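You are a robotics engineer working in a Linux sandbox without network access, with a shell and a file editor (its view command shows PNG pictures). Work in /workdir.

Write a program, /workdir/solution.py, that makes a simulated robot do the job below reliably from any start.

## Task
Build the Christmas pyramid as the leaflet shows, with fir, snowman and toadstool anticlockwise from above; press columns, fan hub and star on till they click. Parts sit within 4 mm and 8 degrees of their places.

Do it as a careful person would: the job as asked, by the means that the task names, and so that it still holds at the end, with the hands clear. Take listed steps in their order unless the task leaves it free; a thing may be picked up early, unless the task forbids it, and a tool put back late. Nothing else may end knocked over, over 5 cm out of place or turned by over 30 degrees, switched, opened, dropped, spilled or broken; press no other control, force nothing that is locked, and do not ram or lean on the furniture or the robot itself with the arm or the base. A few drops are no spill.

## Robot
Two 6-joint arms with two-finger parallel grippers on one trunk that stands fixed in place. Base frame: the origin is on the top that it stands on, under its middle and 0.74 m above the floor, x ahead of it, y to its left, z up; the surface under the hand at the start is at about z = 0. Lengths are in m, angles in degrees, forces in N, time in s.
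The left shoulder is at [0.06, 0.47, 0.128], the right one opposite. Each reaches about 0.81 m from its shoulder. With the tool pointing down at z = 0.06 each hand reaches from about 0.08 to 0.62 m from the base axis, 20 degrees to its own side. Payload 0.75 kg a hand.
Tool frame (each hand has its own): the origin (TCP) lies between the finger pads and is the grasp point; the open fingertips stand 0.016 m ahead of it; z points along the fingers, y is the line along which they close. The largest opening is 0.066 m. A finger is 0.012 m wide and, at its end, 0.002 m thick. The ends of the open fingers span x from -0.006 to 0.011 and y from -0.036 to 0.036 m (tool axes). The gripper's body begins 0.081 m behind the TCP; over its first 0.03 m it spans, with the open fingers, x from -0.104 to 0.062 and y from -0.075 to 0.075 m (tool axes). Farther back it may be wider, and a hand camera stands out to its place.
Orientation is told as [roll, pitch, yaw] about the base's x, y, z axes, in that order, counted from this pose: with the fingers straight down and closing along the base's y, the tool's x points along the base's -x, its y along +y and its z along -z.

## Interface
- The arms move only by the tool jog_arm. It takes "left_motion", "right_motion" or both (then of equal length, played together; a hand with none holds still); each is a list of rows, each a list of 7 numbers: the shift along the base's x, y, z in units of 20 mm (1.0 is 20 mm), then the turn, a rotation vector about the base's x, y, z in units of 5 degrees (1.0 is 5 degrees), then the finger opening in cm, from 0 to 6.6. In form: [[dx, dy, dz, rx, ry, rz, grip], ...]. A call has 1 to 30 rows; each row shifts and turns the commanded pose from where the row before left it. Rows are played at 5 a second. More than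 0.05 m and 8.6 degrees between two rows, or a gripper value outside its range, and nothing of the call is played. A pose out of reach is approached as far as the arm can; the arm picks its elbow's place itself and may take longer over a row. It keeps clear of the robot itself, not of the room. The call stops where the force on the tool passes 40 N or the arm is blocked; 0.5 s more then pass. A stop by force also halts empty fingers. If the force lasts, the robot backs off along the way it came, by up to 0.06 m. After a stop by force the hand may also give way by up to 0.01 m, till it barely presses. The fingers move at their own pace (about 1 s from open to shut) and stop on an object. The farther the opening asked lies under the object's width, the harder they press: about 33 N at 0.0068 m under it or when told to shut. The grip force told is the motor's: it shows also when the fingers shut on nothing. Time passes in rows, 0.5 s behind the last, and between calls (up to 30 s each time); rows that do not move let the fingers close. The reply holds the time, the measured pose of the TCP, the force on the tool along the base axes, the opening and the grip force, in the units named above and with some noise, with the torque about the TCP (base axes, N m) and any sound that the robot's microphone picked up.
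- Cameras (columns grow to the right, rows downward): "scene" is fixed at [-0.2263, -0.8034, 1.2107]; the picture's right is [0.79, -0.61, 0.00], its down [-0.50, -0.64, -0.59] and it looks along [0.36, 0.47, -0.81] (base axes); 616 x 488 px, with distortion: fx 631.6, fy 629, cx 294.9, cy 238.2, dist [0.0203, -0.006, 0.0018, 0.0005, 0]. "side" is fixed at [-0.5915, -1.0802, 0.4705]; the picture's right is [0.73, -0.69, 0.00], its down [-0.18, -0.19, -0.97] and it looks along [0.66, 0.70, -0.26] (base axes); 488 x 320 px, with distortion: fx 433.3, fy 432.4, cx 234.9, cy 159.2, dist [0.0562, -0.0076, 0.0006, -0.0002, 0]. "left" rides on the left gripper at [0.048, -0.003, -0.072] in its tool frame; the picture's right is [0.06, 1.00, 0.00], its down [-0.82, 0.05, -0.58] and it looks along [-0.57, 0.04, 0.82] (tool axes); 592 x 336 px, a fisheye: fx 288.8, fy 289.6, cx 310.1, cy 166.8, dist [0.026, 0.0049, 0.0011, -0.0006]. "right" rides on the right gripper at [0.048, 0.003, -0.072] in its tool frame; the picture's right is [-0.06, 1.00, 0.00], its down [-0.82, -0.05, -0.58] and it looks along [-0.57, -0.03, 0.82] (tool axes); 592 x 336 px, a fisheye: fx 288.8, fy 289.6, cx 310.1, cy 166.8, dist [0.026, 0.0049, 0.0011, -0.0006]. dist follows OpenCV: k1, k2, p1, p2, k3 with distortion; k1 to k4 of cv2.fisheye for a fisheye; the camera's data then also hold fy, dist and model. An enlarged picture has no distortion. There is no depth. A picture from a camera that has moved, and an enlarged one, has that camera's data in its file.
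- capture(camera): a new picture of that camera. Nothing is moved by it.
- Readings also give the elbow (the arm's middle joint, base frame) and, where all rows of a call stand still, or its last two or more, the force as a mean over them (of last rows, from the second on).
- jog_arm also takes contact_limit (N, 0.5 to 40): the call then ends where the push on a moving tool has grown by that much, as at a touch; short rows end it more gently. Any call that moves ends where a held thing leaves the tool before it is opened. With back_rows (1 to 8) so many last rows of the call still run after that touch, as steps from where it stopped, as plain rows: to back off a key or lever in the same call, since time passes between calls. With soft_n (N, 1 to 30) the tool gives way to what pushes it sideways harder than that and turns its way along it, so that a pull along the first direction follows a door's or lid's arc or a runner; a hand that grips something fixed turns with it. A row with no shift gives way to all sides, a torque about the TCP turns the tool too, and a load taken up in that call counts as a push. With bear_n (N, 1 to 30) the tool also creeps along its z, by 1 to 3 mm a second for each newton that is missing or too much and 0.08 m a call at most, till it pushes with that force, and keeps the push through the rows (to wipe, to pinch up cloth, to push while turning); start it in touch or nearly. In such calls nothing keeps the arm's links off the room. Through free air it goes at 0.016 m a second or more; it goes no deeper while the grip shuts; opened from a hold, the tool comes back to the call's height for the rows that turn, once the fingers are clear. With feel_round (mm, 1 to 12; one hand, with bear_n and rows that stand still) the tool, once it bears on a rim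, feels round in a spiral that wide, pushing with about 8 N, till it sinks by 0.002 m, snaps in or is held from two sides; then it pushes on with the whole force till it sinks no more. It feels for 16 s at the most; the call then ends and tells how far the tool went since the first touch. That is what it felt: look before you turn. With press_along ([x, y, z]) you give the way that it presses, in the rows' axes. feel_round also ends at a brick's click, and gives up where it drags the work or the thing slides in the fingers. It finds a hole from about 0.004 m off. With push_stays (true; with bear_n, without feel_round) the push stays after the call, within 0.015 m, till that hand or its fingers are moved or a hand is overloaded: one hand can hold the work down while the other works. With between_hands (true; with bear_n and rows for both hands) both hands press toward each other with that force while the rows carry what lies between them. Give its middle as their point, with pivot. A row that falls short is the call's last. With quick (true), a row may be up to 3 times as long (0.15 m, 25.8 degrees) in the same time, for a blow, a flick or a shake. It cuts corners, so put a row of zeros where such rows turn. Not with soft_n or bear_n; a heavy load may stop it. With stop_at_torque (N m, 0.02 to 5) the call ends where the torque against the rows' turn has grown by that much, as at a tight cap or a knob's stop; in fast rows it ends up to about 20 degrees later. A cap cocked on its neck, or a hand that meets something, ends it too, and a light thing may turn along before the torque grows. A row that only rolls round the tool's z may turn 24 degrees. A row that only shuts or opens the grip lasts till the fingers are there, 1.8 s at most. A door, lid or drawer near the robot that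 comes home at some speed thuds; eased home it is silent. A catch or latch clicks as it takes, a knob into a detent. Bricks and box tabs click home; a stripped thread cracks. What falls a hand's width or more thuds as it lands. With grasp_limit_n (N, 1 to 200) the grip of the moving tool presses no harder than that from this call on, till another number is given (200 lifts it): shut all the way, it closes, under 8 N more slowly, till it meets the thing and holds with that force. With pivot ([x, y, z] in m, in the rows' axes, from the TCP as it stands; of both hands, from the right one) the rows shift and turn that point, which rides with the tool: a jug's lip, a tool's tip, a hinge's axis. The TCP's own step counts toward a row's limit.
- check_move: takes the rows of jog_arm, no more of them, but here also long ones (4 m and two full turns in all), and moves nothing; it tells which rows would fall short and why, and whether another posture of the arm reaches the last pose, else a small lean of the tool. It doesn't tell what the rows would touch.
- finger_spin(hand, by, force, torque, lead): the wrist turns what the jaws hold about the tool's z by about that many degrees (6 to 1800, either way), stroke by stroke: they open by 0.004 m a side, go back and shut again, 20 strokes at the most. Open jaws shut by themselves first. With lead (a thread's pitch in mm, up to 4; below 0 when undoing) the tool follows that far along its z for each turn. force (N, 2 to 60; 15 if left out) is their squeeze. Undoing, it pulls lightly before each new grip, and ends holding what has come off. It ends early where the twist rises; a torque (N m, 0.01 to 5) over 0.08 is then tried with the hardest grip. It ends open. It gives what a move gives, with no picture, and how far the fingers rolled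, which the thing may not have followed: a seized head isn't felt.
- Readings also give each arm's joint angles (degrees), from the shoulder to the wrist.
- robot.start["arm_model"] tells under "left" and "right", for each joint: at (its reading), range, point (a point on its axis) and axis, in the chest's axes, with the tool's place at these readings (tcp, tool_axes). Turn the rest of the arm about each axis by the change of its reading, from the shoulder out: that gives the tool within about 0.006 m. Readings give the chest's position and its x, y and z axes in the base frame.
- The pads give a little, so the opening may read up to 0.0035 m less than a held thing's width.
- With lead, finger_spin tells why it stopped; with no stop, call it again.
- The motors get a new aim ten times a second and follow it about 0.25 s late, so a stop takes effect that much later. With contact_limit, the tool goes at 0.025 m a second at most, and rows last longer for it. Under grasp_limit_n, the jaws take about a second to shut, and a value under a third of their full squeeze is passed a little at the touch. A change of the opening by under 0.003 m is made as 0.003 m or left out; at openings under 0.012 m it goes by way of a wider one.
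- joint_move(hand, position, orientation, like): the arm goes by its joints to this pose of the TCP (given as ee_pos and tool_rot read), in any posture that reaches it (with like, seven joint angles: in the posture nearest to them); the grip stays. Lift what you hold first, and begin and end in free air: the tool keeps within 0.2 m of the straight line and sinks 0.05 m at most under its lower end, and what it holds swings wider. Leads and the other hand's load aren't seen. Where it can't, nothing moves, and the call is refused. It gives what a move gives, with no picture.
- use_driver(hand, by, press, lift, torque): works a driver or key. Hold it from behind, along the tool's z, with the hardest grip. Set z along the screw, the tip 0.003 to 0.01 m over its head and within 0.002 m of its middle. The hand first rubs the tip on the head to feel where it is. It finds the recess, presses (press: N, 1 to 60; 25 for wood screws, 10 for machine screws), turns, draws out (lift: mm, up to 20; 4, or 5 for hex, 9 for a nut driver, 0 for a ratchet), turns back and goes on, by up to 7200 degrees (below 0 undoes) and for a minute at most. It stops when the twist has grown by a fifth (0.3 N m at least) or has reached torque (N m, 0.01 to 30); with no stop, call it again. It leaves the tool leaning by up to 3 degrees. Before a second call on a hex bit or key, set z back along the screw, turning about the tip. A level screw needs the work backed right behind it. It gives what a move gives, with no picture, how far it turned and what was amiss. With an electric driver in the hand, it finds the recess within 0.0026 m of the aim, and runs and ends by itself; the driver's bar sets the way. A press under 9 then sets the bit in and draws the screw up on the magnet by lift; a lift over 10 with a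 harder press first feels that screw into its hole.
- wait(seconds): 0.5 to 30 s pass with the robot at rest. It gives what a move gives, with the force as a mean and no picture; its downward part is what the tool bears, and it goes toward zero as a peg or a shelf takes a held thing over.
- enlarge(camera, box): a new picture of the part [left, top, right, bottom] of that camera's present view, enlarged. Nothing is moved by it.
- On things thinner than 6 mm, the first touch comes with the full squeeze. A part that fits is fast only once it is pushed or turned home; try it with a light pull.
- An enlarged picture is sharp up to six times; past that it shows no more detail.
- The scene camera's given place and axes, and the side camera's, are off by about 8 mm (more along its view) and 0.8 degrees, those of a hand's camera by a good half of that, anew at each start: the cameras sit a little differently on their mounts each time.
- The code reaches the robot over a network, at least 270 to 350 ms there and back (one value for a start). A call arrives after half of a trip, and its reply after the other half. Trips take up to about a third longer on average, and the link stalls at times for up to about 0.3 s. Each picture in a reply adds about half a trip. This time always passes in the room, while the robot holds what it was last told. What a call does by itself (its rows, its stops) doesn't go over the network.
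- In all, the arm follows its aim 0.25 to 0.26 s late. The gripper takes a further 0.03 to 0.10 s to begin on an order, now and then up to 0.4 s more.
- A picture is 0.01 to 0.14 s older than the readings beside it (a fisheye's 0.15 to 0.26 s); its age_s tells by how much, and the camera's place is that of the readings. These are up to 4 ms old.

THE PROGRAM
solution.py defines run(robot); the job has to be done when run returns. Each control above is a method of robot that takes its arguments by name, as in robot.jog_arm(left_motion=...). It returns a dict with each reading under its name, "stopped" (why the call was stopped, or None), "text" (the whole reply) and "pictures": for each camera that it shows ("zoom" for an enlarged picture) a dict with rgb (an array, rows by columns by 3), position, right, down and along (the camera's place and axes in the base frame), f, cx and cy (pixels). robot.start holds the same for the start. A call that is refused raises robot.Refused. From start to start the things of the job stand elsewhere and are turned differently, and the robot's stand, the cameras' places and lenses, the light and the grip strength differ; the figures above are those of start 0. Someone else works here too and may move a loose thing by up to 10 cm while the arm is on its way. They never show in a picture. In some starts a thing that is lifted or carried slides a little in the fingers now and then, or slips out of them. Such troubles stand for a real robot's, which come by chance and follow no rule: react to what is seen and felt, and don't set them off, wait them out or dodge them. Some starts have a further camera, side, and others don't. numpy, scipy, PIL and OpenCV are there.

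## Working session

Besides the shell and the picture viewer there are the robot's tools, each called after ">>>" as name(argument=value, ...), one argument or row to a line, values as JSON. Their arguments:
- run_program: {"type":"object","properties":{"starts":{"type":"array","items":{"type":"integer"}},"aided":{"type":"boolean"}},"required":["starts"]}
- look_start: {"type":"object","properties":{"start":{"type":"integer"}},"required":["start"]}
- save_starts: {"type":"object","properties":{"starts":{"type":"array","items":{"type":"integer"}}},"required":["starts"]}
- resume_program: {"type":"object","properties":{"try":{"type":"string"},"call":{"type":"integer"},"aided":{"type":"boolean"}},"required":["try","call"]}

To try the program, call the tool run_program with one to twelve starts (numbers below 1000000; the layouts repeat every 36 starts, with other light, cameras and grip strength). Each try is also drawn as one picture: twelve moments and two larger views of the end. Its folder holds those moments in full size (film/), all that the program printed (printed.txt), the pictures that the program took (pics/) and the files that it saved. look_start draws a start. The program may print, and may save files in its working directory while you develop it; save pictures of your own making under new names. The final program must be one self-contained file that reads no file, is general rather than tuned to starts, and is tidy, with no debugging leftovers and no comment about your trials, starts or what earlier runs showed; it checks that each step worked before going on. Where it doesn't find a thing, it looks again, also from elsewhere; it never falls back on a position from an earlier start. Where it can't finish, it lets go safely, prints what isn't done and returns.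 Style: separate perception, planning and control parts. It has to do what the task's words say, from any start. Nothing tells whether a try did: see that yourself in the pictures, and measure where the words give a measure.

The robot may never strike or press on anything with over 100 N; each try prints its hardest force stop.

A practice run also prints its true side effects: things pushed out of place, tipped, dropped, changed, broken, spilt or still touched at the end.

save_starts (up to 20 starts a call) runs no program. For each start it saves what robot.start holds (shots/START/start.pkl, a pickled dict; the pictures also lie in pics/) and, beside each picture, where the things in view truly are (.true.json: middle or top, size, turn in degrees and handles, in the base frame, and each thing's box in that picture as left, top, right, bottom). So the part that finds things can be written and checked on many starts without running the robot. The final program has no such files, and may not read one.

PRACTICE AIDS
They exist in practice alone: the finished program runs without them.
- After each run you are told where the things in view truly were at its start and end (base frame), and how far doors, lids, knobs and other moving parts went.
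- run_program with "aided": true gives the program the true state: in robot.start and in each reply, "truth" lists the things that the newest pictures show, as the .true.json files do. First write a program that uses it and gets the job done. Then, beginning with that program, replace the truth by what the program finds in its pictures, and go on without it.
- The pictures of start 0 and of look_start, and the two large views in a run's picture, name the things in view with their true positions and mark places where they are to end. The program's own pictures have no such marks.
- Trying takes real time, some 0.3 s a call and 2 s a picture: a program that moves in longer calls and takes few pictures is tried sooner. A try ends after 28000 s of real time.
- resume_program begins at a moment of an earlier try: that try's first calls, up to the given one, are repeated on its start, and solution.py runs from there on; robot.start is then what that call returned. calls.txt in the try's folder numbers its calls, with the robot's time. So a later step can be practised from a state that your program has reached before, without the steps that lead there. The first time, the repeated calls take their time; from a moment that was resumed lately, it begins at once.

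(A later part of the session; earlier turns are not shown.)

>>> run_program(
  starts=[81,83,86,91],
)

```text
start 81: the program ran to its end; ended at 198 s after 74 calls; force stops 0; side effects: none; picture: runs/033_start81/film.png
truly, at the start (base frame, m): round pyramid base middle [0.34, 0.02, 0.023], turned -90.0 degrees; spindle turntable middle [0.154, -0.157, 0.068], turned 170.0 degrees; little fir middle [0.194, -0.271, 0.028], turned 149.0 degrees; little snowman middle [0.283, -0.296, 0.026], turned -180.0 degrees; little toadstool middle [0.254, -0.235, 0.021], turned -174.0 degrees; thin taper middle [0.354, -0.413, 0.04], turned -96.0 degrees; thin taper middle [0.409, -0.419, 0.04], turned -96.0 degrees; thin taper middle [0.464, -0.425, 0.04], turned -96.0 degrees; three-armed yoke middle [0.418, -0.217, 0.006], turned -158.0 degrees; fan vane middle [0.298, 0.313, 0.008], turned 143.0 degrees; fan vane middle [0.36, 0.17, 0.008], turned -174.0 degrees; fan vane middle [0.439, 0.43, 0.008], turned -67.0 degrees; fan vane middle [0.449, 0.344, 0.03], turned 5.0 degrees; fan vane middle [0.159, 0.267, 0.008], turned 170.0 degrees; fan vane middle [0.297, 0.458, 0.008], turned 70.0 degrees; turned column middle [0.36, -0.357, 0.078], turned -96.0 degrees
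truly, at the end (base frame, m): round pyramid base middle [0.34, 0.02, 0.023], turned -90.0 degrees; spindle turntable middle [0.154, -0.157, 0.068], turned 170.0 degrees; little fir middle [0.194, -0.271, 0.028], turned 149.0 degrees; little snowman middle [0.283, -0.296, 0.026], turned -180.0 degrees; little toadstool middle [0.254, -0.235, 0.021], turned -174.0 degrees; thin taper middle [0.354, -0.413, 0.04], turned -96.0 degrees; thin taper middle [0.409, -0.419, 0.04], turned -96.0 degrees; thin taper middle [0.464, -0.425, 0.04], turned -96.0 degrees; three-armed yoke middle [0.418, -0.217, 0.006], turned -158.0 degrees; fan vane middle [0.298, 0.313, 0.008], turned 143.0 degrees; fan vane middle [0.36, 0.17, 0.008], turned -174.0 degrees; fan vane middle [0.439, 0.43, 0.008], turned -67.0 degrees; fan vane middle [0.449, 0.344, 0.03], turned 5.0 degrees; fan vane middle [0.159, 0.267, 0.008], turned 170.0 degrees; fan vane middle [0.297, 0.458, 0.008], turned 70.0 degrees; turned column middle [0.36, -0.357, 0.078], turned -96.0 degrees
  198 stock [('rack', 0.68), ('tray', 0.68), ('turntable', 0.76), ('yoke', 0.91), ('hub', 0.61), ('column', 0.75), ('column', 0.73), ('column', 0.71), ('taper', 0.9), ('taper', 0.87), ('taper', 0.86), ('vane', 0.83), ('vane', 0.88), ('vane', 0.82), ('vane', 0.78), ('vane', 0.77), ('vane', 0.71), ('star', 0.58), ('toadstool', 0.72), ('fir', 0.89), ('snowman', 0.91)] missing []
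Traceback (most recent call last):
  File "/workdir/dev/harness.py", line 100, in devrun
    job.run()
    ~~~~~~~^^
  File "solution.py", line 5, in run
    b=job.bench; job.prepare(); eng.checkpoint(job); done=0
                                ~~~~~~~~~~~~~~^^^^^
  File "/workdir/dev/harness.py", line 79, in _checkpoint
    n=DEV.base_calls+DEV.rb.n; job.troubled=troubled; dumpjob(job,f'cp{n}.pkl'); _trace(f'checkpoint {n} real {time.time()-T0:.0f} cpu {time.process_time():.0f}',0)
                                                      ~~~~~~~^^^^^^^^^^^^^^^^^^
  File "/workdir/dev/harness.py", line 69, in dumpjob
    P(open(f,'wb')).dump(job)
    ~~~~~~~~~~~~~~~~~~~~^^^^^
AttributeError: Can't get local object 'patch.<locals>.run'

2.11 times; it has an f, cx and cy of its own
calls 74 real 256 cpu 34

start 83: the program ran to its end; ended at 190 s after 74 calls; force stops 0; side effects: none; picture: runs/033_start83/film.png
truly, at the start (base frame, m): round pyramid base middle [0.34, 0.02, 0.023], turned -90.0 degrees; spindle turntable middle [0.249, -0.179, 0.068], turned 169.0 degrees; little fir middle [0.261, -0.434, 0.028], turned -170.0 degrees; little snowman middle [0.266, -0.275, 0.026], turned -7.0 degrees; little toadstool middle [0.169, -0.37, 0.021], turned 115.0 degrees; thin taper middle [0.351, -0.45, 0.04], turned -71.0 degrees; thin taper middle [0.403, -0.431, 0.04], turned -71.0 degrees; thin taper middle [0.455, -0.413, 0.04], turned -71.0 degrees; three-armed yoke middle [0.447, -0.199, 0.006], turned -88.0 degrees; fan vane middle [0.426, 0.503, 0.008], turned 85.0 degrees; fan vane middle [0.209, 0.342, 0.008], turned 145.0 degrees; fan vane middle [0.482, 0.206, 0.014], turned 91.0 degrees; fan vane middle [0.328, 0.46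, 0.008], turned -92.0 degrees; fan vane middle [0.327, 0.281, 0.008], turned -101.0 degrees; fan vane middle [0.55, 0.4, 0.008], turned -74.0 degrees; turned column middle [0.332, -0.397, 0.078], turned -71.0 degrees
truly, at the end (base frame, m): round pyramid base middle [0.34, 0.02, 0.023], turned -90.0 degrees; spindle turntable middle [0.249, -0.179, 0.068], turned 169.0 degrees; little fir middle [0.261, -0.434, 0.028], turned -170.0 degrees; little snowman middle [0.266, -0.275, 0.026], turned -7.0 degrees; little toadstool middle [0.169, -0.37, 0.021], turned 115.0 degrees; thin taper middle [0.351, -0.45, 0.04], turned -71.0 degrees; thin taper middle [0.403, -0.431, 0.04], turned -71.0 degrees; thin taper middle [0.455, -0.413, 0.04], turned -71.0 degrees; three-armed yoke middle [0.447, -0.199, 0.006], turned -88.0 degrees; fan vane middle [0.426, 0.503, 0.008], turned 85.0 degrees; fan vane middle [0.209, 0.342, 0.008], turned 145.0 degrees; fan vane middle [0.482, 0.206, 0.014], turned 91.0 degrees; fan vane middle [0.328, 0.46, 0.008], turned -92.0 degrees; fan vane middle [0.327, 0.281, 0.008], turned -101.0 degrees; fan vane middle [0.55, 0.4, 0.008], turned -74.0 degrees; turned column middle [0.332, -0.397, 0.078], turned -71.0 degrees
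  190 stock [('rack', 0.74), ('tray', 0.73), ('turntable', 0.75), ('yoke', 0.93), ('hub', 0.7), ('column', 0.72), ('column', 0.7), ('column', 0.66), ('taper', 0.94), ('taper', 0.86), ('taper', 0.86), ('vane', 0.86), ('vane', 0.83), ('vane', 0.78), ('vane', 0.74), ('vane', 0.73), ('star', 0.7), ('toadstool', 0.79), ('fir', 0.8), ('snowman', 0.87), ('vane', 0.81)] missing []
Traceback (most recent call last):
  File "/workdir/dev/harness.py", line 100, in devrun
    job.run()
    ~~~~~~~^^
  File "solution.py", line 5, in run
    b=job.bench; job.prepare(); eng.checkpoint(job); done=0
                                ~~~~~~~~~~~~~~^^^^^
  File "/workdir/dev/harness.py", line 79, in _checkpoint
    n=DEV.base_calls+DEV.rb.n; job.troubled=troubled; dumpjob(job,f'cp{n}.pkl'); _trace(f'checkpoint {n} real {time.time()-T0:.0f} cpu {time.process_time():.0f}',0)
                                                      ~~~~~~~^^^^^^^^^^^^^^^^^^
  File "/workdir/dev/harness.py", line 69, in dumpjob
    P(open(f,'wb')).dump(job)
    ~~~~~~~~~~~~~~~~~~~~^^^^^
AttributeError: Can't get local object 'patch.<locals>.run'

2.11 times; it has an f, cx and cy of its own
calls 74 real 249 cpu 30

start 86: the program ran to its end; ended at 269 s after 102 calls; force stops 0; side effects: none; picture: runs/033_start86/film.png
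truly, at the start (base frame, m): round pyramid base middle [0.34, 0.02, 0.023], turned -90.0 degrees; spindle turntable middle [0.217, -0.183, 0.068], turned -81.0 degrees; little fir middle [0.219, -0.404, 0.028], turned -81.0 degrees; little snowman middle [0.59, -0.29, 0.026], turned 66.0 degrees; little toadstool middle [0.353, -0.518, 0.021], turned -30.0 degrees; thin taper middle [0.383, -0.439, 0.04], turned -71.0 degrees; thin taper middle [0.436, -0.421, 0.04], turned -71.0 degrees; thin taper middle [0.488, -0.404, 0.04], turned -71.0 degrees; three-armed yoke middle [0.442, -0.185, 0.006], turned -83.0 degrees; fan vane middle [0.177, 0.265, 0.008], turned 163.0 degrees; fan vane middle [0.491, 0.39, 0.008], turned -152.0 degrees; fan vane middle [0.161, 0.168, 0.008], turned 75.0 degrees; fan vane middle [0.385, 0.174, 0.008], turned -180.0 degrees; fan vane middle [0.353, 0.25, 0.03], turned 180.0 degrees; fan vane middle [0.345, 0.485, 0.008], turned 135.0 degrees; turned column middle [0.366, -0.386, 0.078], turned -71.0 degrees
truly, at the end (base frame, m): round pyramid base middle [0.34, 0.02, 0.023], turned -90.0 degrees; spindle turntable middle [0.217, -0.183, 0.068], turned -81.0 degrees; little fir middle [0.219, -0.404, 0.028], turned -81.0 degrees; little snowman middle [0.59, -0.29, 0.026], turned 66.0 degrees; little toadstool middle [0.353, -0.518, 0.021], turned -30.0 degrees; thin taper middle [0.383, -0.439, 0.04], turned -71.0 degrees; thin taper middle [0.436, -0.421, 0.04], turned -71.0 degrees; thin taper middle [0.488, -0.404, 0.04], turned -71.0 degrees; three-armed yoke middle [0.442, -0.185, 0.006], turned -83.0 degrees; fan vane middle [0.177, 0.265, 0.008], turned 163.0 degrees; fan vane middle [0.491, 0.39, 0.008], turned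 -152.0 degrees; fan vane middle [0.161, 0.168, 0.008], turned 75.0 degrees; fan vane middle [0.385, 0.174, 0.008], turned -180.0 degrees; fan vane middle [0.353, 0.25, 0.03], turned 180.0 degrees; fan vane middle [0.345, 0.485, 0.008], turned 135.0 degrees; turned column middle [0.366, -0.386, 0.078], turned -71.0 degrees
  190 stock [('rack', 0.73), ('tray', 0.76), ('turntable', 0.8), ('yoke', 0.95), ('hub', 0.66), ('column', 0.69), ('column', 0.68), ('column', 0.67), ('taper', 0.92), ('taper', 0.87), ('taper', 0.85), ('vane', 0.89), ('vane', 0.85), ('vane', 0.85), ('vane', 0.84), ('vane', 0.8), ('star', 0.68), ('toadstool', 0.69), ('fir', 0.9), ('snowman', 0.78)] missing ['vane']
  268 base anew q0.77 0.77 [ 0.6 -0.4 -0.6 -0.  -0.   0.3]
  268 stock [('rack', 0.84), ('tray', 0.8), ('turntable', 0.83), ('yoke', 0.93), ('hub', 0.68), ('column', 0.76), ('column', 0.73), ('column', 0.75), ('taper', 0.83), ('taper', 0.81), ('taper', 0.76), ('vane', 0.84), ('vane', 0.8), ('vane', 0.75), ('vane', 0.8), ('vane', 0.87), ('star', 0.72), ('toadstool', 0.62), ('fir', 0.79), ('snowman', 0.82), ('vane', 0.81)] missing []
Traceback (most recent call last):
  File "/workdir/dev/harness.py", line 100, in devrun
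    job.run()
    ~~~~~~~^^
  File "solution.py", line 5, in run
    b=job.bench; job.prepare(); eng.checkpoint(job); done=0
                                ~~~~~~~~~~~~~~^^^^^
  File "/workdir/dev/harness.py", line 79, in _checkpoint
    n=DEV.base_calls+DEV.rb.n; job.troubled=troubled; dumpjob(job,f'cp{n}.pkl'); _trace(f'checkpoint {n} real {time.time()-T0:.0f} cpu {time.process_time():.0f}',0)
                                                      ~~~~~~~^^^^^^^^^^^^^^^^^^
  File "/workdir/dev/harness.py", line 69, in dumpjob
    P(open(f,'wb')).dump(job)
    ~~~~~~~~~~~~~~~~~~~~^^^^^
AttributeError: Can't get local object 'patch.<locals>.run'

1.40 times; it has an f, cx and cy of its own
calls 102 real 337 cpu 36

start 91: the program ran to its end; ended at 210 s after 75 calls; force stops 0; side effects: none; picture: runs/033_start91/film.png
truly, at the start (base frame, m): round pyramid base middle [0.362, -0.038, 0.023], turned -86.0 degrees; spindle turntable middle [0.148, -0.108, 0.068], turned 164.0 degrees; little fir middle [0.363, -0.574, 0.028], turned 33.0 degrees; little snowman middle [0.233, -0.535, 0.026], turned 118.0 degrees; little toadstool middle [0.081, -0.301, 0.021], turned 27.0 degrees; thin taper middle [0.402, -0.462, 0.04], turned -94.0 degrees; thin taper middle [0.457, -0.466, 0.04], turned -94.0 degrees; thin taper middle [0.512, -0.47, 0.04], turned -94.0 degrees; three-armed yoke middle [0.405, -0.245, 0.006], turned -89.0 degrees; fan vane middle [0.316, 0.339, 0.008], turned 4.0 degrees; fan vane middle [0.561, 0.392, 0.008], turned 62.0 degrees; fan vane middle [0.398, 0.45, 0.008], turned 103.0 degrees; fan vane middle [0.49, 0.302, 0.013], turned 75.0 degrees; fan vane middle [0.346, 0.189, 0.008], turned -124.0 degrees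; fan vane middle [0.236, 0.13, 0.008], turned -114.0 degrees; turned column middle [0.407, -0.406, 0.078], turned -94.0 degrees
truly, at the end (base frame, m): round pyramid base middle [0.362, -0.038, 0.023], turned -86.0 degrees; spindle turntable middle [0.148, -0.108, 0.068], turned 164.0 degrees; little fir middle [0.363, -0.574, 0.028], turned 33.0 degrees; little snowman middle [0.233, -0.535, 0.026], turned 118.0 degrees; little toadstool middle [0.081, -0.301, 0.021], turned 27.0 degrees; thin taper middle [0.402, -0.462, 0.04], turned -94.0 degrees; thin taper middle [0.457, -0.466, 0.04], turned -94.0 degrees; thin taper middle [0.512, -0.47, 0.04], turned -94.0 degrees; three-armed yoke middle [0.405, -0.245, 0.006], turned -89.0 degrees; fan vane middle [0.316, 0.339, 0.008], turned 4.0 degrees; fan vane middle [0.561, 0.392, 0.008], turned 62.0 degrees; fan vane middle [0.398, 0.45, 0.008], turned 103.0 degrees; fan vane middle [0.49, 0.302, 0.013], turned 75.0 degrees; fan vane middle [0.346, 0.189, 0.008], turned -124.0 degrees; fan vane middle [0.236, 0.13, 0.008], turned -114.0 degrees; turned column middle [0.407, -0.406, 0.078], turned -94.0 degrees
  210 stock [('rack', 0.68), ('tray', 0.82), ('turntable', 0.84), ('yoke', 0.87), ('hub', 0.72), ('column', 0.79), ('column', 0.77), ('column', 0.76), ('taper', 0.91), ('taper', 0.83), ('taper', 0.77), ('vane', 0.93), ('vane', 0.85), ('vane', 0.8), ('vane', 0.76), ('vane', 0.72), ('vane', 0.6), ('star', 0.65), ('toadstool', 0.75), ('fir', 0.71), ('snowman', 0.88)] missing []
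Traceback (most recent call last):
  File "/workdir/dev/harness.py", line 100, in devrun
    job.run()
    ~~~~~~~^^
  File "solution.py", line 5, in run
    b=job.bench; job.prepare(); eng.checkpoint(job); done=0
                                ~~~~~~~~~~~~~~^^^^^
  File "/workdir/dev/harness.py", line 79, in _checkpoint
    n=DEV.base_calls+DEV.rb.n; job.troubled=troubled; dumpjob(job,f'cp{n}.pkl'); _trace(f'checkpoint {n} real {time.time()-T0:.0f} cpu {time.process_time():.0f}',0)
                                                      ~~~~~~~^^^^^^^^^^^^^^^^^^
  File "/workdir/dev/harness.py", line 69, in dumpjob
    P(open(f,'wb')).dump(job)
    ~~~~~~~~~~~~~~~~~~~~^^^^^
AttributeError: Can't get local object 'patch.<locals>.run'

2.12 times; it has an f, cx and cy of its own
calls 75 real 265 cpu 33
```

```bash
cd /workdir; sed -i 's/ eng.checkpoint(job);//' solution.py; cut -c1-170 /tmp/d5.txt
```

```text
032_start44   17s leaf[527. -10.] leaf42 rack68 tray77 turn73 yoke80 hub70 colu73 tape89 vane73 star62 toad75 fir77 snow72  
032_start45   15s leaf[ 536.   55.] leaf43 rack74 tray70 turn82 yoke92 hub66 colu76 tape92 vane81 star64 toad81 fir89 snow88  ['three-armed yoke']
032_start46   15s leaf[ 532.    8.] leaf74 rack74 tray72 turn81 yoke90 hub63 colu75 tape94 vane73 star53 toad71 fir91 snow88  
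032_start47   17s leaf[ 537.   10.] leaf84 rack64 tray79 turn77 yoke98 hub74 colu66 tape89 vane82 star76 toad67 fir79 snow87  
032_start48   17s leaf[496. -57.] leaf41 rack68 tray68 turn79 yoke87 hub70 colu72 tape82 vane75 star66 toad70 fir85 snow80  
032_start49   15s leaf[ 527.    7.] leaf36 rack55 tray84 turn73 yoke91 hub58 colu63 tape81 vane78 star63 toad70 fir75 snow71  
032_start50   19s leaf[537.  -3.] leaf72 rack65 tray74 turn80 yoke85 hub73 colu63 tape82 vane74 star66 toad63 fir74 snow88 ['vane'] ['fan vane']
032_start53   19s leaf[533.  -2.] leaf37 rack66 tray72 turn79 yoke95 hub70 colu70 tape87 vane55 star72 toad73 fir85 snow63  ['three-armed yoke']
028_start0     9s leaf[487. -16.] leaf38 rack74 tray72 turn85 yoke89 hub72 colu72 tape87 vane78 star78 toad77 fir82 snow84  ['three-armed yoke']
028_start1    17s leaf[ 535.   48.] leaf69 rack59 tray82 turn75 yoke71 hub66 colu62 tape77 vane73 star67 toad58 fir82 snow72  ['three-armed yoke']
028_start10   10s leaf[ 532.    4.] leaf68 rack72 tray73 turn81 yoke89 hub70 colu71 tape89 vane72 star64 toad73 fir90 snow86  
028_start17   13s leaf[534.  -3.] leaf33 rack64 tray73 turn77 yoke92 hub75 colu61 tape73 vane72 star74 toad62 fir72 snow68  ['three-armed yoke']
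028_start2    14s leaf[ 516.   85.] leaf40 rack59 tray75 turn80 yoke86 hub70 colu67 tape88 vane81 star64 toad66 fir82 snow77  
028_start3    19s leaf[ 537.   21.] leaf56 rack67 tray77 turn85 yoke92 hub72 colu63 tape88 vane77 star63 toad73 fir86 snow81  
028_start4    16s leaf[ 525.   15.] leaf61 rack68 tray77 turn76 yoke84 hub68 colu68 tape87 vane71 star65 toad73 fir86 snow80  ['three-armed yoke']
028_start5    13s leaf[ 532.   48.] leaf84 rack73 tray81 turn84 yoke90 hub79 colu72 tape91 vane58 star65 toad75 fir83 snow74  
028_start6    14s leaf[542. -69.] leaf63 rack59 tray76 turn90 yoke96 hub71 colu72 tape87 vane75 star61 toad63 fir87 snow72  
028_start7    10s leaf[537.  -1.] leaf75 rack61 tray75 turn77 yoke90 hub74 colu64 tape86 vane76 star74 toad73 fir87 snow79  ['three-armed yoke']
```

>>> run_program(
  starts=[81,83,91,82],
)

```text
start 81: the program ran to its end; ended at 572 s after 222 calls; force stops 0; side effects: none; picture: runs/034_start81/film.png
truly, at the start (base frame, m): round pyramid base middle [0.34, 0.02, 0.023], turned -90.0 degrees; spindle turntable middle [0.154, -0.157, 0.068], turned 170.0 degrees; little fir middle [0.194, -0.271, 0.028], turned 149.0 degrees; little snowman middle [0.283, -0.296, 0.026], turned -180.0 degrees; little toadstool middle [0.254, -0.235, 0.021], turned -174.0 degrees; thin taper middle [0.354, -0.413, 0.04], turned -96.0 degrees; thin taper middle [0.409, -0.419, 0.04], turned -96.0 degrees; thin taper middle [0.464, -0.425, 0.04], turned -96.0 degrees; three-armed yoke middle [0.418, -0.217, 0.006], turned -158.0 degrees; fan vane middle [0.298, 0.313, 0.008], turned 143.0 degrees; fan vane middle [0.36, 0.17, 0.008], turned -174.0 degrees; fan vane middle [0.439, 0.43, 0.008], turned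 -67.0 degrees; fan vane middle [0.449, 0.344, 0.03], turned 5.0 degrees; fan vane middle [0.159, 0.267, 0.008], turned 170.0 degrees; fan vane middle [0.297, 0.458, 0.008], turned 70.0 degrees; turned column middle [0.36, -0.357, 0.078], turned -96.0 degrees
truly, at the end (base frame, m): round pyramid base middle [0.34, 0.02, 0.023], turned -90.0 degrees; spindle turntable middle [0.34, 0.02, 0.096], turned 15.0 degrees; little fir middle [0.194, -0.271, 0.028], turned 149.0 degrees; little snowman middle [0.364, 0.044, 0.062], turned 60.0 degrees; little toadstool middle [0.254, -0.235, 0.021], turned -174.0 degrees; thin taper middle [0.354, -0.413, 0.04], turned -96.0 degrees; thin taper middle [0.409, -0.419, 0.04], turned -96.0 degrees; thin taper middle [0.464, -0.425, 0.04], turned -96.0 degrees; three-armed yoke middle [0.418, -0.217, 0.006], turned -158.0 degrees; fan vane middle [0.298, 0.313, 0.008], turned 143.0 degrees; fan vane middle [0.36, 0.17, 0.008], turned -174.0 degrees; fan vane middle [0.439, 0.43, 0.008], turned -67.0 degrees; fan vane middle [0.449, 0.344, 0.03], turned 5.0 degrees; fan vane middle [0.159, 0.267, 0.008], turned 170.0 degrees; fan vane middle [0.297, 0.458, 0.008], turned 70.0 degrees; turned column middle [0.36, -0.357, 0.078], turned -96.0 degrees
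  196 stock [('rack', 0.67), ('tray', 0.68), ('turntable', 0.8), ('yoke', 0.92), ('hub', 0.61), ('column', 0.74), ('column', 0.72), ('column', 0.71), ('taper', 0.87), ('taper', 0.86), ('taper', 0.86), ('vane', 0.83), ('vane', 0.86), ('vane', 0.83), ('vane', 0.77), ('vane', 0.77), ('vane', 0.71), ('star', 0.6), ('toadstool', 0.72), ('fir', 0.85), ('snowman', 0.87)] missing []
  196 == star l tilt100^ pt[0.0, 0.0, 7.0] c7.1 e122
  240 took gap 16.8
  266 == star l tilt60v pt[0.0, 0.0, 20.0] c4.9 e88
  281 took gap 20.8
  292 == star l tilt60v pt[0.0, 0.0, 20.0] c4.9 e88
  305 took gap 20.8
  324 == star l tilt60v pt[0.0, 0.0, 20.0] c4.9 e88
  338 took gap 20.8
  349 == turntable r tilt20v pt[0.0, 0.0, 80.0] c0.1 e69  at [ 154.6 -154.8    0. ]
  415 occupant turntable q0.75 n346 [ 0.1  0.9 -0.6  0.6 -0.2 -1. ] [18]
  415 == snowman r tilt50^ pt[0.0, 0.0, 48.0] c4.1 e68  at [ 280.9 -295.9    0. ]
  460 occupant snowman q0.87 n230 [-0.3  0.4  0.7  0.5  0.7 -2.1] [25]
  460 == snowman l tilt20v pt[0.0, 0.0, 48.0] c0.3 e75  at [366.6  42.   34.1]
  460 shove
  497 occupant snowman q0.86 n228 [-0.3 -0.5  0.4 -0.4  0.   3.7] [29]
  559 base anew q0.80 0.80 [ 1.   1.7  0.  -0.7  0.1 -0.6]
  571 occupant fir q0.04 n177 [-0.  -0.1 -3.3  1.4 -3.4  0.1] [32]
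  571 occupant snowman q0.87 n291 [ 0.3 -0.7  2.3  1.4  0.4  0.5] [33]
  571 occupant toadstool q0.02 n180 [-0.   0.3  2.9 -0.4  0.1 -0.2] [34]
  571 occupant fir q0.07 n147 [-0.1 -0.1 -1.  -4.5  3.1 -0.1] [35]
  571 occupant snowman q0.02 n392 [-0.2  0.   2.2 -0.3  3.8 -0.7] [36]
  571 occupant toadstool q0.05 n144 [-0.3 -0.  -2.  -1.1 -2.6  0.4] [37]
  571 occupant fir q0.01 n210 [-0.1  0.1  6.4 -0.5 -0.7  0. ] [38]
  571 occupant snowman q0.02 n401 [0.3 0.  2.3 0.9 1.  0.1] [39]
  571 occupant toadstool q0.13 n137 [-0.3 -0.2 -0.6 -8.2 -0.6 -0.5] [40]
  571 occupant fir q0.02 n278 [ 0.  -0.3  1.7  2.6 -0.1  0.1] [41]
  571 occupant snowman q0.81 n437 [ 0.6 -0.6  2.   1.4 -0.1  3.8] [42]
  571 occupant toadstool q0.01 n233 [-0.1  0.3  2.4 -0.6 -0.3 -0.3] [43]
  571 stock [('rack', 0.92), ('tray', 0.73), ('yoke', 0.87), ('hub', 0.6), ('column', 0.75), ('column', 0.82), ('column', 0.79), ('taper', 0.83), ('taper', 0.98), ('taper', 0.86), ('vane', 0.8), ('vane', 0.84), ('vane', 0.75), ('vane', 0.79), ('vane', 0.76), ('vane', 0.71), ('toadstool', 0.71), ('fir', 0.9), ('star', 0.58)] missing []
[False, True, False]
calls 222 real 708 cpu 47

start 83: the program ran to its end; ended at 561 s after 215 calls; force stops 0; side effects: none; picture: runs/034_start83/film.png
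truly, at the start (base frame, m): round pyramid base middle [0.34, 0.02, 0.023], turned -90.0 degrees; spindle turntable middle [0.249, -0.179, 0.068], turned 169.0 degrees; little fir middle [0.261, -0.434, 0.028], turned -170.0 degrees; little snowman middle [0.266, -0.275, 0.026], turned -7.0 degrees; little toadstool middle [0.169, -0.37, 0.021], turned 115.0 degrees; thin taper middle [0.351, -0.45, 0.04], turned -71.0 degrees; thin taper middle [0.403, -0.431, 0.04], turned -71.0 degrees; thin taper middle [0.455, -0.413, 0.04], turned -71.0 degrees; three-armed yoke middle [0.447, -0.199, 0.006], turned -88.0 degrees; fan vane middle [0.426, 0.503, 0.008], turned 85.0 degrees; fan vane middle [0.209, 0.342, 0.008], turned 145.0 degrees; fan vane middle [0.482, 0.206, 0.014], turned 91.0 degrees; fan vane middle [0.328, 0.46, 0.008], turned -92.0 degrees; fan vane middle [0.327, 0.281, 0.008], turned -101.0 degrees; fan vane middle [0.55, 0.4, 0.008], turned -74.0 degrees; turned column middle [0.332, -0.397, 0.078], turned -71.0 degrees
truly, at the end (base frame, m): round pyramid base middle [0.34, 0.02, 0.023], turned -90.0 degrees; spindle turntable middle [0.34, 0.02, 0.096], turned -1.0 degrees; little fir middle [0.261, -0.434, 0.028], turned -170.0 degrees; little snowman middle [0.37, 0.037, 0.062], turned -134.0 degrees; little toadstool middle [0.169, -0.37, 0.021], turned 115.0 degrees; thin taper middle [0.351, -0.45, 0.04], turned -71.0 degrees; thin taper middle [0.403, -0.431, 0.04], turned -71.0 degrees; thin taper middle [0.455, -0.413, 0.04], turned -71.0 degrees; three-armed yoke middle [0.447, -0.199, 0.006], turned -88.0 degrees; fan vane middle [0.426, 0.503, 0.008], turned 85.0 degrees; fan vane middle [0.209, 0.342, 0.008], turned 145.0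 degrees; fan vane middle [0.482, 0.206, 0.014], turned 91.0 degrees; fan vane middle [0.328, 0.46, 0.008], turned -92.0 degrees; fan vane middle [0.327, 0.281, 0.008], turned -101.0 degrees; fan vane middle [0.55, 0.4, 0.008], turned -74.0 degrees; turned column middle [0.332, -0.397, 0.078], turned -71.0 degrees
  191 stock [('rack', 0.76), ('tray', 0.74), ('turntable', 0.75), ('yoke', 0.93), ('hub', 0.69), ('column', 0.72), ('column', 0.71), ('column', 0.67), ('taper', 0.97), ('taper', 0.87), ('taper', 0.87), ('vane', 0.85), ('vane', 0.83), ('vane', 0.75), ('vane', 0.73), ('vane', 0.71), ('star', 0.73), ('toadstool', 0.79), ('fir', 0.79), ('snowman', 0.86), ('vane', 0.81)] missing []
  191 == star l tilt60v pt[0.0, 0.0, 20.0] c5.3 e96
  247 took gap 20.8
  268 == star l tilt60v pt[0.0, 0.0, 20.0] c4.9 e96
  281 took gap 20.8
  301 == star l tilt60v pt[0.0, 0.0, 20.0] c4.9 e96
  314 took gap 20.8
  325 == turntable r tilt20v pt[0.0, 0.0, 80.0] c0.2 e69  at [ 253.7 -181.1    0.1]
  399 occupant turntable q0.80 n345 [ 0.9  0.5 -0.8  0.5 -0.3  0.5] [15]
  399 == snowman r tilt50v pt[0.0, 0.0, 48.0] c1.7 e59  at [ 267.8 -276.7    0. ]
  459 occupant snowman q0.93 n229 [ 0.2  0.4  1.1  0.5  0.6 -2.1] [22]
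  459 == snowman l tilt20v pt[0.0, 0.0, 48.0] c0.4 e71  at [375.7  35.2  32.9]
  459 shove
  491 occupant snowman q0.93 n227 [-0.  -0.4  0.3 -0.5  0.2 -0.3] [26]
  551 base anew q0.79 0.79 [ 0.9  1.4  0.2  0.1 -0.1 -0.4]
  560 occupant fir q0.03 n186 [ 0.  -0.1 -0.9  0.8  0.1  0. ] [29]
  560 occupant snowman q0.88 n265 [ 0.5 -0.5  1.9  1.1 -0.5  3. ] [30]
  560 occupant toadstool q0.01 n194 [-0.1  0.   0.7 -0.3 -0.7 -0.1] [31]
  560 occupant fir q0.06 n126 [ 0.1 -0.  -0.7 -3.2  3.2  0.5] [32]
  560 occupant snowman q0.02 n391 [ 0.1  0.2 -4.  -1.2  2.5 -0.3] [33]
  560 occupant toadstool q0.05 n142 [-0.1  0.1 -6.3 -1.5 -1.   0.1] [34]
  560 occupant fir q0.01 n224 [ 0.  -0.   4.3  1.5 -0.2 -0. ] [35]
  560 occupant snowman q0.05 n416 [ 0.1 -0.6  3.6  1.3  3.5  0.2] [36]
  560 occupant toadstool q0.19 n129 [ 0.3 -0.   1.3 -4.2  5.8 -0.1] [37]
  560 occupant fir q0.02 n260 [ 0.  -0.1 -1.4  1.1  1.  -0.1] [38]
  560 occupant snowman q0.82 n374 [ 0.4 -0.9  2.3  1.  -0.1  3.2] [39]
  560 occupant toadstool q0.01 n268 [-0.1  0.   0.7 -0.4 -0.6 -0.2] [40]
  560 stock [('rack', 0.81), ('tray', 0.73), ('yoke', 0.94), ('hub', 0.69), ('column', 0.83), ('column', 0.76), ('column', 0.84), ('taper', 0.9), ('taper', 0.9), ('taper', 0.76), ('vane', 0.88), ('vane', 0.83), ('vane', 0.73), ('vane', 0.82), ('vane', 0.75), ('toadstool', 0.8), ('fir', 0.82), ('vane', 0.77), ('star', 0.71)] missing []
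[False, True, False]
calls 215 real 720 cpu 43

start 91: the program ran to its end; ended at 774 s after 295 calls; force stops 0; side effects: none; picture: runs/034_start91/film.png
truly, at the start (base frame, m): round pyramid base middle [0.362, -0.038, 0.023], turned -86.0 degrees; spindle turntable middle [0.148, -0.108, 0.068], turned 164.0 degrees; little fir middle [0.363, -0.574, 0.028], turned 33.0 degrees; little snowman middle [0.233, -0.535, 0.026], turned 118.0 degrees; little toadstool middle [0.081, -0.301, 0.021], turned 27.0 degrees; thin taper middle [0.402, -0.462, 0.04], turned -94.0 degrees; thin taper middle [0.457, -0.466, 0.04], turned -94.0 degrees; thin taper middle [0.512, -0.47, 0.04], turned -94.0 degrees; three-armed yoke middle [0.405, -0.245, 0.006], turned -89.0 degrees; fan vane middle [0.316, 0.339, 0.008], turned 4.0 degrees; fan vane middle [0.561, 0.392, 0.008], turned 62.0 degrees; fan vane middle [0.398, 0.45, 0.008], turned 103.0 degrees; fan vane middle [0.49, 0.302, 0.013], turned 75.0 degrees; fan vane middle [0.346, 0.189, 0.008], turned -124.0 degrees; fan vane middle [0.236, 0.13, 0.008], turned -114.0 degrees; turned column middle [0.407, -0.406, 0.078], turned -94.0 degrees
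truly, at the end (base frame, m): round pyramid base middle [0.362, -0.038, 0.023], turned -86.0 degrees; spindle turntable middle [0.361, -0.038, 0.096], turned -9.0 degrees; little fir middle [0.363, -0.574, 0.028], turned 33.0 degrees; little snowman middle [0.393, -0.026, 0.062], turned 114.0 degrees; little toadstool middle [0.081, -0.301, 0.021], turned 27.0 degrees; thin taper middle [0.402, -0.462, 0.04], turned -94.0 degrees; thin taper middle [0.457, -0.466, 0.04], turned -94.0 degrees; thin taper middle [0.512, -0.47, 0.04], turned -94.0 degrees; three-armed yoke middle [0.405, -0.245, 0.006], turned -89.0 degrees; fan vane middle [0.316, 0.339, 0.008], turned 4.0 degrees; fan vane middle [0.561, 0.392, 0.008], turned 62.0 degrees; fan vane middle [0.398, 0.45, 0.008], turned 103.0 degrees; fan vane middle [0.49, 0.302, 0.013], turned 75.0 degrees; fan vane middle [0.346, 0.189, 0.008], turned -124.0 degrees; fan vane middle [0.236, 0.13, 0.008], turned -114.0 degrees; turned column middle [0.407, -0.406, 0.078], turned -94.0 degrees
e star
  362 base anew q0.82 0.82 [-0.   0.2 -0.3 -0.3  0.2 -0.1]
  374 occupant turntable q0.01 n1010 [ 0.1  0.1  1.9 -0.8 -1.1 -0.5] [9]
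  374 stock [('rack', 0.93), ('tray', 0.73), ('turntable', 0.83), ('yoke', 0.82), ('hub', 0.71), ('column', 0.84), ('column', 0.81), ('column', 0.86), ('taper', 0.88), ('taper', 0.93), ('taper', 0.91), ('vane', 0.83), ('vane', 0.83), ('vane', 0.79), ('vane', 0.75), ('vane', 0.92), ('toadstool', 0.81), ('fir', 0.71), ('snowman', 0.86), ('star', 0.79), ('vane', 0.77)] missing []
  374 == star l tilt60v pt[0.0, 0.0, 20.0] c4.8 e108
  410 took gap 20.7
  435 == star l tilt60v pt[0.0, 0.0, 20.0] c4.9 e108
  457 took gap 20.7
  476 == star l tilt60v pt[0.0, 0.0, 20.0] c4.9 e108
  498 took gap 20.7
  509 == turntable r tilt20v pt[0.0, 0.0, 80.0] c0.2 e84  at [ 140.4 -108.4    0.3]
  585 occupant turntable q0.77 n348 [ 0.5  1.  -0.6  0.5 -0.3  0.9] [24]
  585 == snowman r tilt40v pt[0.0, 0.0, 48.0] c1.3 e58  at [ 229.2 -534.1    0. ]
  668 occupant snowman q0.91 n210 [-0.   0.5  0.7  0.8  0.5 -2.5] [35]
  668 == snowman l tilt30v pt[0.0, 0.0, 48.0] c0.6 e66  at [385.3 -23.7  34. ]
  668 shove
  699 occupant snowman q0.91 n224 [-0.1 -0.6  0.3 -0.9  0.2  1.6] [39]
  760 base anew q0.81 0.81 [ 1.1  1.8 -0.1 -0.2 -0.2  0.3]
  774 occupant fir q0.00 n175 [-0.   0.  -1.4 -0.6 -0.5  0.1] [42]
  774 occupant snowman q0.89 n265 [ 0.6 -0.7  1.8  0.9  0.1  4.4] [43]
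  774 occupant toadstool q0.02 n115 [ 0.  -0.  -0.8  0.2  0.4  0.1] [44]
  774 occupant fir q0.06 n123 [ 0.2  0.1 -2.9 -0.7  2.6  0.1] [45]
  774 occupant snowman q0.04 n335 [ 0.1 -0.2 -0.2  0.5 -0.9  0.3] [46]
  774 occupant toadstool q0.03 n181 [ 0.   0.1 -0.2 -1.5 -1.2 -0.3] [47]
  774 occupant fir q0.02 n177 [-0.   0.1  6.5 -0.6  0.   0.1] [48]
  774 occupant snowman q0.03 n393 [ 0.4  0.6  1.1 -2.3  2.1  0.1] [49]
  774 occupant toadstool q0.16 n120 [-0.3 -0.  -1.2 -7.3 -5.4 -0.3] [50]
  774 occupant fir q0.00 n246 [-0.   0.  -1.2 -0.9 -0.5  0.1] [51]
  774 occupant snowman q0.90 n412 [ 0.6 -0.3  1.1  0.7 -0.1  1.8] [52]
  774 occupant toadstool q0.01 n226 [ 0.1 -0.1 -0.8  1.4  1.1 -0. ] [53]
  774 stock [('rack', 0.85), ('tray', 0.74), ('yoke', 0.81), ('hub', 0.73), ('column', 0.81), ('column', 0.81), ('column', 0.81), ('taper', 0.88), ('taper', 0.88), ('taper', 0.93), ('vane', 0.77), ('vane', 0.76), ('vane', 0.77), ('vane', 0.72), ('vane', 0.93), ('toadstool', 0.81), ('fir', 0.76), ('vane', 0.81), ('star', 0.65)] missing []
[False, True, False]
calls 295 real 962 cpu 56

start 82: the program ran to its end; ended at 708 s after 279 calls; force stops 0; side effects: none; picture: runs/034_start82/film.png
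truly, at the start (base frame, m): round pyramid base middle [0.335, 0.023, 0.023], turned -89.0 degrees; spindle turntable middle [0.254, -0.243, 0.068], turned 179.0 degrees; little fir middle [0.124, -0.17, 0.028], turned -120.0 degrees; little snowman middle [0.603, -0.356, 0.026], turned 72.0 degrees; little toadstool middle [0.329, -0.151, 0.021], turned -78.0 degrees; thin taper middle [0.358, -0.398, 0.04], turned -100.0 degrees; thin taper middle [0.412, -0.408, 0.04], turned -100.0 degrees; thin taper middle [0.467, -0.417, 0.04], turned -100.0 degrees; three-armed yoke middle [0.432, -0.196, 0.006], turned -92.0 degrees; fan vane middle [0.324, 0.375, 0.008], turned -45.0 degrees; fan vane middle [0.439, 0.472, 0.008], turned 0.0 degrees; fan vane middle [0.191, 0.374, 0.008], turned 127.0 degrees; fan vane middle [0.522, 0.366, 0.008], turned 170.0 degrees; fan vane middle [0.362, 0.205, 0.008], turned -95.0 degrees; fan vane middle [0.152, 0.083, 0.008], turned 179.0 degrees; turned column middle [0.368, -0.343, 0.078], turned -100.0 degrees
truly, at the end (base frame, m): round pyramid base middle [0.335, 0.023, 0.023], turned -89.0 degrees; spindle turntable middle [0.334, 0.023, 0.096], turned -153.0 degrees; little fir middle [0.319, 0.053, 0.064], turned -112.0 degrees; little snowman middle [0.603, -0.356, 0.026], turned 72.0 degrees; little toadstool middle [0.368, 0.022, 0.057], turned -153.0 degrees; thin taper middle [0.358, -0.398, 0.04], turned -100.0 degrees; thin taper middle [0.412, -0.408, 0.04], turned -100.0 degrees; thin taper middle [0.467, -0.417, 0.04], turned -100.0 degrees; three-armed yoke middle [0.432, -0.196, 0.006], turned -92.0 degrees; fan vane middle [0.324, 0.375, 0.008], turned -45.0 degrees; fan vane middle [0.439, 0.472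, 0.008], turned 0.0 degrees; fan vane middle [0.191, 0.374, 0.008], turned 127.0 degrees; fan vane middle [0.522, 0.366, 0.008], turned 170.0 degrees; fan vane middle [0.362, 0.205, 0.008], turned -95.0 degrees; fan vane middle [0.152, 0.083, 0.008], turned 179.0 degrees; turned column middle [0.368, -0.343, 0.078], turned -100.0 degrees
  192 stock [('rack', 0.69), ('tray', 0.74), ('turntable', 0.82), ('yoke', 0.91), ('hub', 0.66), ('column', 0.81), ('column', 0.77), ('column', 0.74), ('taper', 0.97), ('taper', 0.9), ('taper', 0.89), ('vane', 0.92), ('vane', 0.91), ('vane', 0.87), ('vane', 0.86), ('vane', 0.84), ('vane', 0.84), ('star', 0.57), ('toadstool', 0.74), ('fir', 0.9), ('snowman', 0.79)] missing []
  192 == star l tilt100v pt[0.0, 0.0, 7.0] c7.6 e73
  231 took gap 16.8
  249 == star l tilt60v pt[0.0, 0.0, 20.0] c5.5 e120
  270 took gap 20.9
  286 == star l tilt60v pt[0.0, 0.0, 20.0] c5.0 e120
  308 took gap 21.1
  328 == star l tilt60v pt[0.0, 0.0, 20.0] c5.0 e120
  346 took gap 20.9
  357 == turntable r tilt20v pt[0.0, 0.0, 80.0] c0.1 e68  at [ 257.1 -239.6    0.1]
  444 occupant turntable q0.86 n347 [ 0.5  1.  -0.7  0.6 -0.2  1. ] [20]
  444 == toadstool l tilt40v pt[0.0, 0.0, 27.0] c1.1 e66  at [ 331.6 -147.2    0. ]
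  517 occupant toadstool q0.89 n80 [-0.4  0.2 -2.2  1.9 -3.1  4.9] [29]
  517 == fir l tilt50v pt[0.0, 0.0, 27.0] c2.5 e93  at [ 128.  -166.8    0. ]
  637 occupant fir q0.99 n104 [ 0.1 -0.6 -1.8  0.3 -0.9  3.3] [43]
  695 base anew q0.85 0.85 [ 0.8  1.4 -0.3  0.5 -0.2 -0.2]
  708 occupant fir q0.97 n106 [ 0.9 -0.2  0.7  0.7 -0.3 -6.5] [46]
  708 occupant snowman q0.04 n375 [-0.1  0.1 -3.  -0.7  1.9 -0.8] [47]
  708 occupant toadstool q0.93 n181 [ 0.2 -1.1  1.5 -0.4  0.1 -4.6] [48]
  708 occupant fir q0.01 n217 [-0.  -0.1  0.7  1.6  1.4  0.1] [49]
  708 occupant snowman q0.15 n352 [ 0.1 -0.6 -2.2  4.2  0.6 -3.1] [50]
  708 occupant toadstool q0.02 n112 [ 0.1 -0.   0.4 -0.4  0.2  0.1] [51]
  708 occupant fir q0.04 n204 [ 0.1 -0.5  1.5  2.8 -1.6 -0.1] [52]
  708 occupant snowman q0.05 n236 [-0.2 -0.2 -4.8  1.2  1.8  0.7] [53]
  708 occupant toadstool q0.03 n189 [0.  0.2 1.8 0.5 1.4 0.1] [54]
  708 occupant fir q0.72 n273 [ 0.9 -0.4  0.7  0.4 -0.4 -2.9] [55]
  708 occupant snowman q0.03 n553 [-0.2 -0.1  0.7 -1.1  0.8 -0. ] [56]
  708 occupant toadstool q0.92 n241 [ 0.3 -0.8  1.1 -0.6 -0.  -6.5] [57]
  708 stock [('rack', 0.81), ('tray', 0.76), ('yoke', 0.87), ('hub', 0.63), ('column', 0.78), ('column', 0.72), ('column', 0.81), ('taper', 0.83), ('taper', 0.72), ('taper', 0.98), ('vane', 0.85), ('vane', 0.79), ('vane', 0.86), ('vane', 0.81), ('vane', 0.86), ('vane', 0.78), ('snowman', 0.78), ('star', 0.69)] missing []
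[True, False, True]
calls 279 real 939 cpu 45
```

```bash
cd /workdir/runs; sed -n 1,22p 034_start91/trace.txt | grep -v land | cut -c1-150; grep -h -E 'dipped|feel' 034_*/trace.txt | cut -c1-60 | paste - - | head -24; grep -v -E 'land|whole|gap' 034_start82/trace.txt | sed -n '/== toadstool/,/base anew/p' | cut -c1-120
```

```text
  208 stock [('rack', 0.69), ('tray', 0.83), ('turntable', 0.82), ('yoke', 0.88), ('hub', 0.74), ('column', 0.76), ('column', 0.75), ('column', 0.73),
  208 == star l tilt100v pt[0.0, 0.0, 7.0] c6.5 e128
  239 see star q0.71 0.74 n309 [ 0.3 -1.8 -1.5 -0.3 -0.2  2.4] [1]
  253 see star q0.59 0.59 n729 [ 0.6 -0.1 -2.7 -0.8 -0.3  0.1] [2]
  253 pad miss [-1.3 -0.1  2.3]
  256 dipped [-1.6  0.  -0.1] F[-1.1, 2.8, 4.5]
  257 gap 16.6 of 17.9 force 33.5
  260 gap 16.6 of 17.9 force 32.8
  260 took gap 16.6
  264 gap 16.6 of 17.9 force 32.9
  264 see star q0.74 0.74 n340 [ 0.   0.3  0.6 -0.9  3.2  0.1] [3]
  274 == star l tilt60^ pt[0.0, 0.0, 20.0] c4.3 e105
  277 see star q0.76 0.77 n265 [ 0.9 -0.3 -2.2  0.   0.  -1.1] [4]
  286 see star q0.63 0.68 n590 [-0.8  1.  -1.7 -0.2 -0.   0.3] [5]
  286 pad miss [-0.  -1.   3.8]
  236 dipped [-0.5 -1.  -0.4] F[0.9, -0.9, 2.4]	  276 dipped [-0.9 -0.7  1.5] F[-0.1, 2.5, 4.4]
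  301 dipped [ 0.  -0.1  0.4] F[-0.2, -0.3, 6.9]	  308 feel down 5: 4.5
  310 feel down 10: 9.7	  312 feel down 15: 14.8
  315 feel down 20: 19.5	  317 feel down 25: 24.6
  319 feel down 30: 29.7	  334 dipped [-0.8  0.6  1. ] F[1.1, 0.6, 6.7]
  227 dipped [ 1.1 -0.6  1. ] F[0.1, -0.6, 4.1]	  267 dipped [ 0.8 -2.  -0.1] F[-0.6, -0.2, 4.7]
  304 dipped [0.2 0.2 1.7] F[-0.1, 0.5, 7.2]	  311 feel down 5: 3.5
  314 feel down 10: 9.1	  316 feel down 15: 14.5
  318 feel down 20: 19.6	  320 feel down 25: 24.9
  322 feel down 30: 29.5	  342 dipped [0.  0.6 1.4] F[-2.5, 1.5, 4.7]
  243 dipped [-0.   0.3  1.3] F[-0.9, 0.3, 7.6]	  278 dipped [0.3 0.4 0.5] F[0.2, -3.9, 6.5]
  284 feel down 5: 4.7	  286 feel down 10: 10.3
  289 feel down 15: 14.9	  291 feel down 20: 19.6
  293 feel down 25: 23.7	  295 feel down 30: 30.1
  310 dipped [0.1 1.1 0.4] F[0.2, -3.4, 8.3]	  256 dipped [-1.6  0.  -0.1] F[-1.1, 2.8, 4.5]
  406 dipped [ 1.  -1.   1.1] F[0.6, -1.5, 7.9]	  453 dipped [0.1 1.4 1.1] F[-1.7, 4.5, 5.9]
  460 feel down 5: 4.0	  462 feel down 10: 10.0
  464 feel down 15: 15.1	  466 feel down 20: 19.1
  469 feel down 25: 24.5	  471 feel down 30: 30.3
  494 dipped [-0.8 -1.1  2.3] F[-0.1, -0.3, 6.9]	
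  444 == toadstool l tilt40v pt[0.0, 0.0, 27.0] c1.1 e66  at [ 331.6 -147.2    0. ]
  455 see toadstool q0.90 0.91 n149 [ 5.9 -2.   0.2  0.2  0.   2. ] [22]
  460 see toadstool q0.72 0.61 n378 [-0.2  0.1 -0.1  0.1 -0.   0. ] [23]
  460 pad miss [ 0.4 -1.4  1.2]
  471 see toadstool q0.76 0.77 n235 [0.8 1.2 0.  0.  0.  0.5] [24]
  471 confirm turntable q0.77 n422 [-0.3  0.  -0.3 -0.1 -0.   0. ] [25]
  478 sink to 5.5: at 8.7 off [-0.3 -0.9] F[1.2, -0.4, 2.1] 
  480  bear: at 8.4 F[0.2, 1.4, 6.1] 
  483 sink to -1.0: at 7.7 off [-0.2 -1.9] F[3.5, -3.0, 4.5] 
  484  bear: at 5.3 F[-0.1, -0.1, 2.5] 
  487 see toadstool q0.80 0.80 n233 [-0.   0.1  0.   0.   0.1  0.1] [26]
  487 confirm turntable q0.80 n407 [-0.5 -0.  -0.5 -0.1 -0.  -0.1] [27]
  501 sink to 5.5: at 8.1 off [-0.1 -0.1] F[6.8, -6.0, 1.2] 
  504 sink to -1.0: at 7.1 off [-0.7 -1.9] F[0.9, -1.2, 1.5] 
  506  bear: at 3.5 F[-2.1, 2.5, 0.7] 
  507  push 8: at 0.2
  517 confirm turntable q0.86 n562 [-0.9  0.  -0.1 -0.2 -0.1 -0.4] [28]
  517 occupant toadstool q0.89 n80 [-0.4  0.2 -2.2  1.9 -3.1  4.9] [29]
  517 == fir l tilt50v pt[0.0, 0.0, 27.0] c2.5 e93  at [ 128.  -166.8    0. ]
  522 see fir q0.94 0.94 n186 [ 0.1 -5.6  2.4 -0.4 -0.3  0.8] [30]
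  532 see fir q0.78 0.68 n495 [ 0.5  0.5  0.4 -0.3 -0.3  4.6] [31]
  532 pad miss [-0.4  0.  -2.1]
  542 see fir q0.77 0.77 n309 [ 1.4  2.8 -0.4  1.1 -0.7  0.3] [32]
  542 confirm turntable q0.92 n273 [ 0.3  0.7  0.7 -0.1 -0.1 -0.6] [33]
  563 sink to 5.5: at 9.2 off [ 1.  -0.9] F[1.1, 0.0, 1.3] 
  565  bear: at 8.8 F[0.2, 0.0, 4.6] 
  568 see fir q0.77 0.77 n307 [ 0.1  0.3  0.1  0.2 -0.1  0.1] [34]
  568 confirm turntable q0.87 n270 [ 0.   0.3  0.4 -0.  -0.  -0.1] [35]
  585 sink to 5.5: at 9.2 off [ 0.4 -0.6] F[0.6, 0.3, 0.4] 
  587  bear: at 9.2 F[1.0, -0.1, 6.0] 
  590 see fir q0.77 0.76 n312 [ 0.1  0.3  0.   0.5 -0.3  0.1] [36]
  590 confirm turntable q0.88 n265 [ 0.1  0.3  0.4 -0.  -0.  -0.2] [37]
  596 sink to 5.5: at 9.5 off [-0.4 -2.3] F[2.7, -2.6, 1.2] 
  598  bear: at 9.5 F[0.8, 0.3, 5.0] 
  600 see fir q0.76 0.77 n317 [ 0.2  0.3  0.1  0.7 -0.4 -0.3] [38]
  600 confirm turntable q0.88 n258 [ 0.1  0.3  0.4 -0.  -0.  -0.2] [39]
  607 sink to 5.5: at 9.6 off [ 2.2 -0.1] F[3.2, -1.8, 2.4] 
  609  bear: at 9.5 F[-4.3, 2.7, 4.6] 
  612 see fir q0.76 0.77 n315 [ 0.   0.   0.   0.1 -0.  -0.4] [40]
  612 confirm turntable q0.87 n263 [ 0.1  0.5  0.4 -0.  -0.  -0.3] [41]
  625 sink to 5.5: at 7.7 off [-2.   0.4] F[-0.2, 0.4, 0.7] 
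  628 sink to -1.0: at 0.4 off [-2.1  1.1] F[-4.8, 2.4, -0.6] 
  637 confirm turntable q0.87 n483 [-0.5 -0.2 -0.  -0.1 -0.1 -0. ] [42]
  637 occupant fir q0.99 n104 [ 0.1 -0.6 -1.8  0.3 -0.9  3.3] [43]
  695 base anew q0.85 0.85 [ 0.8  1.4 -0.3  0.5 -0.2 -0.2]
```

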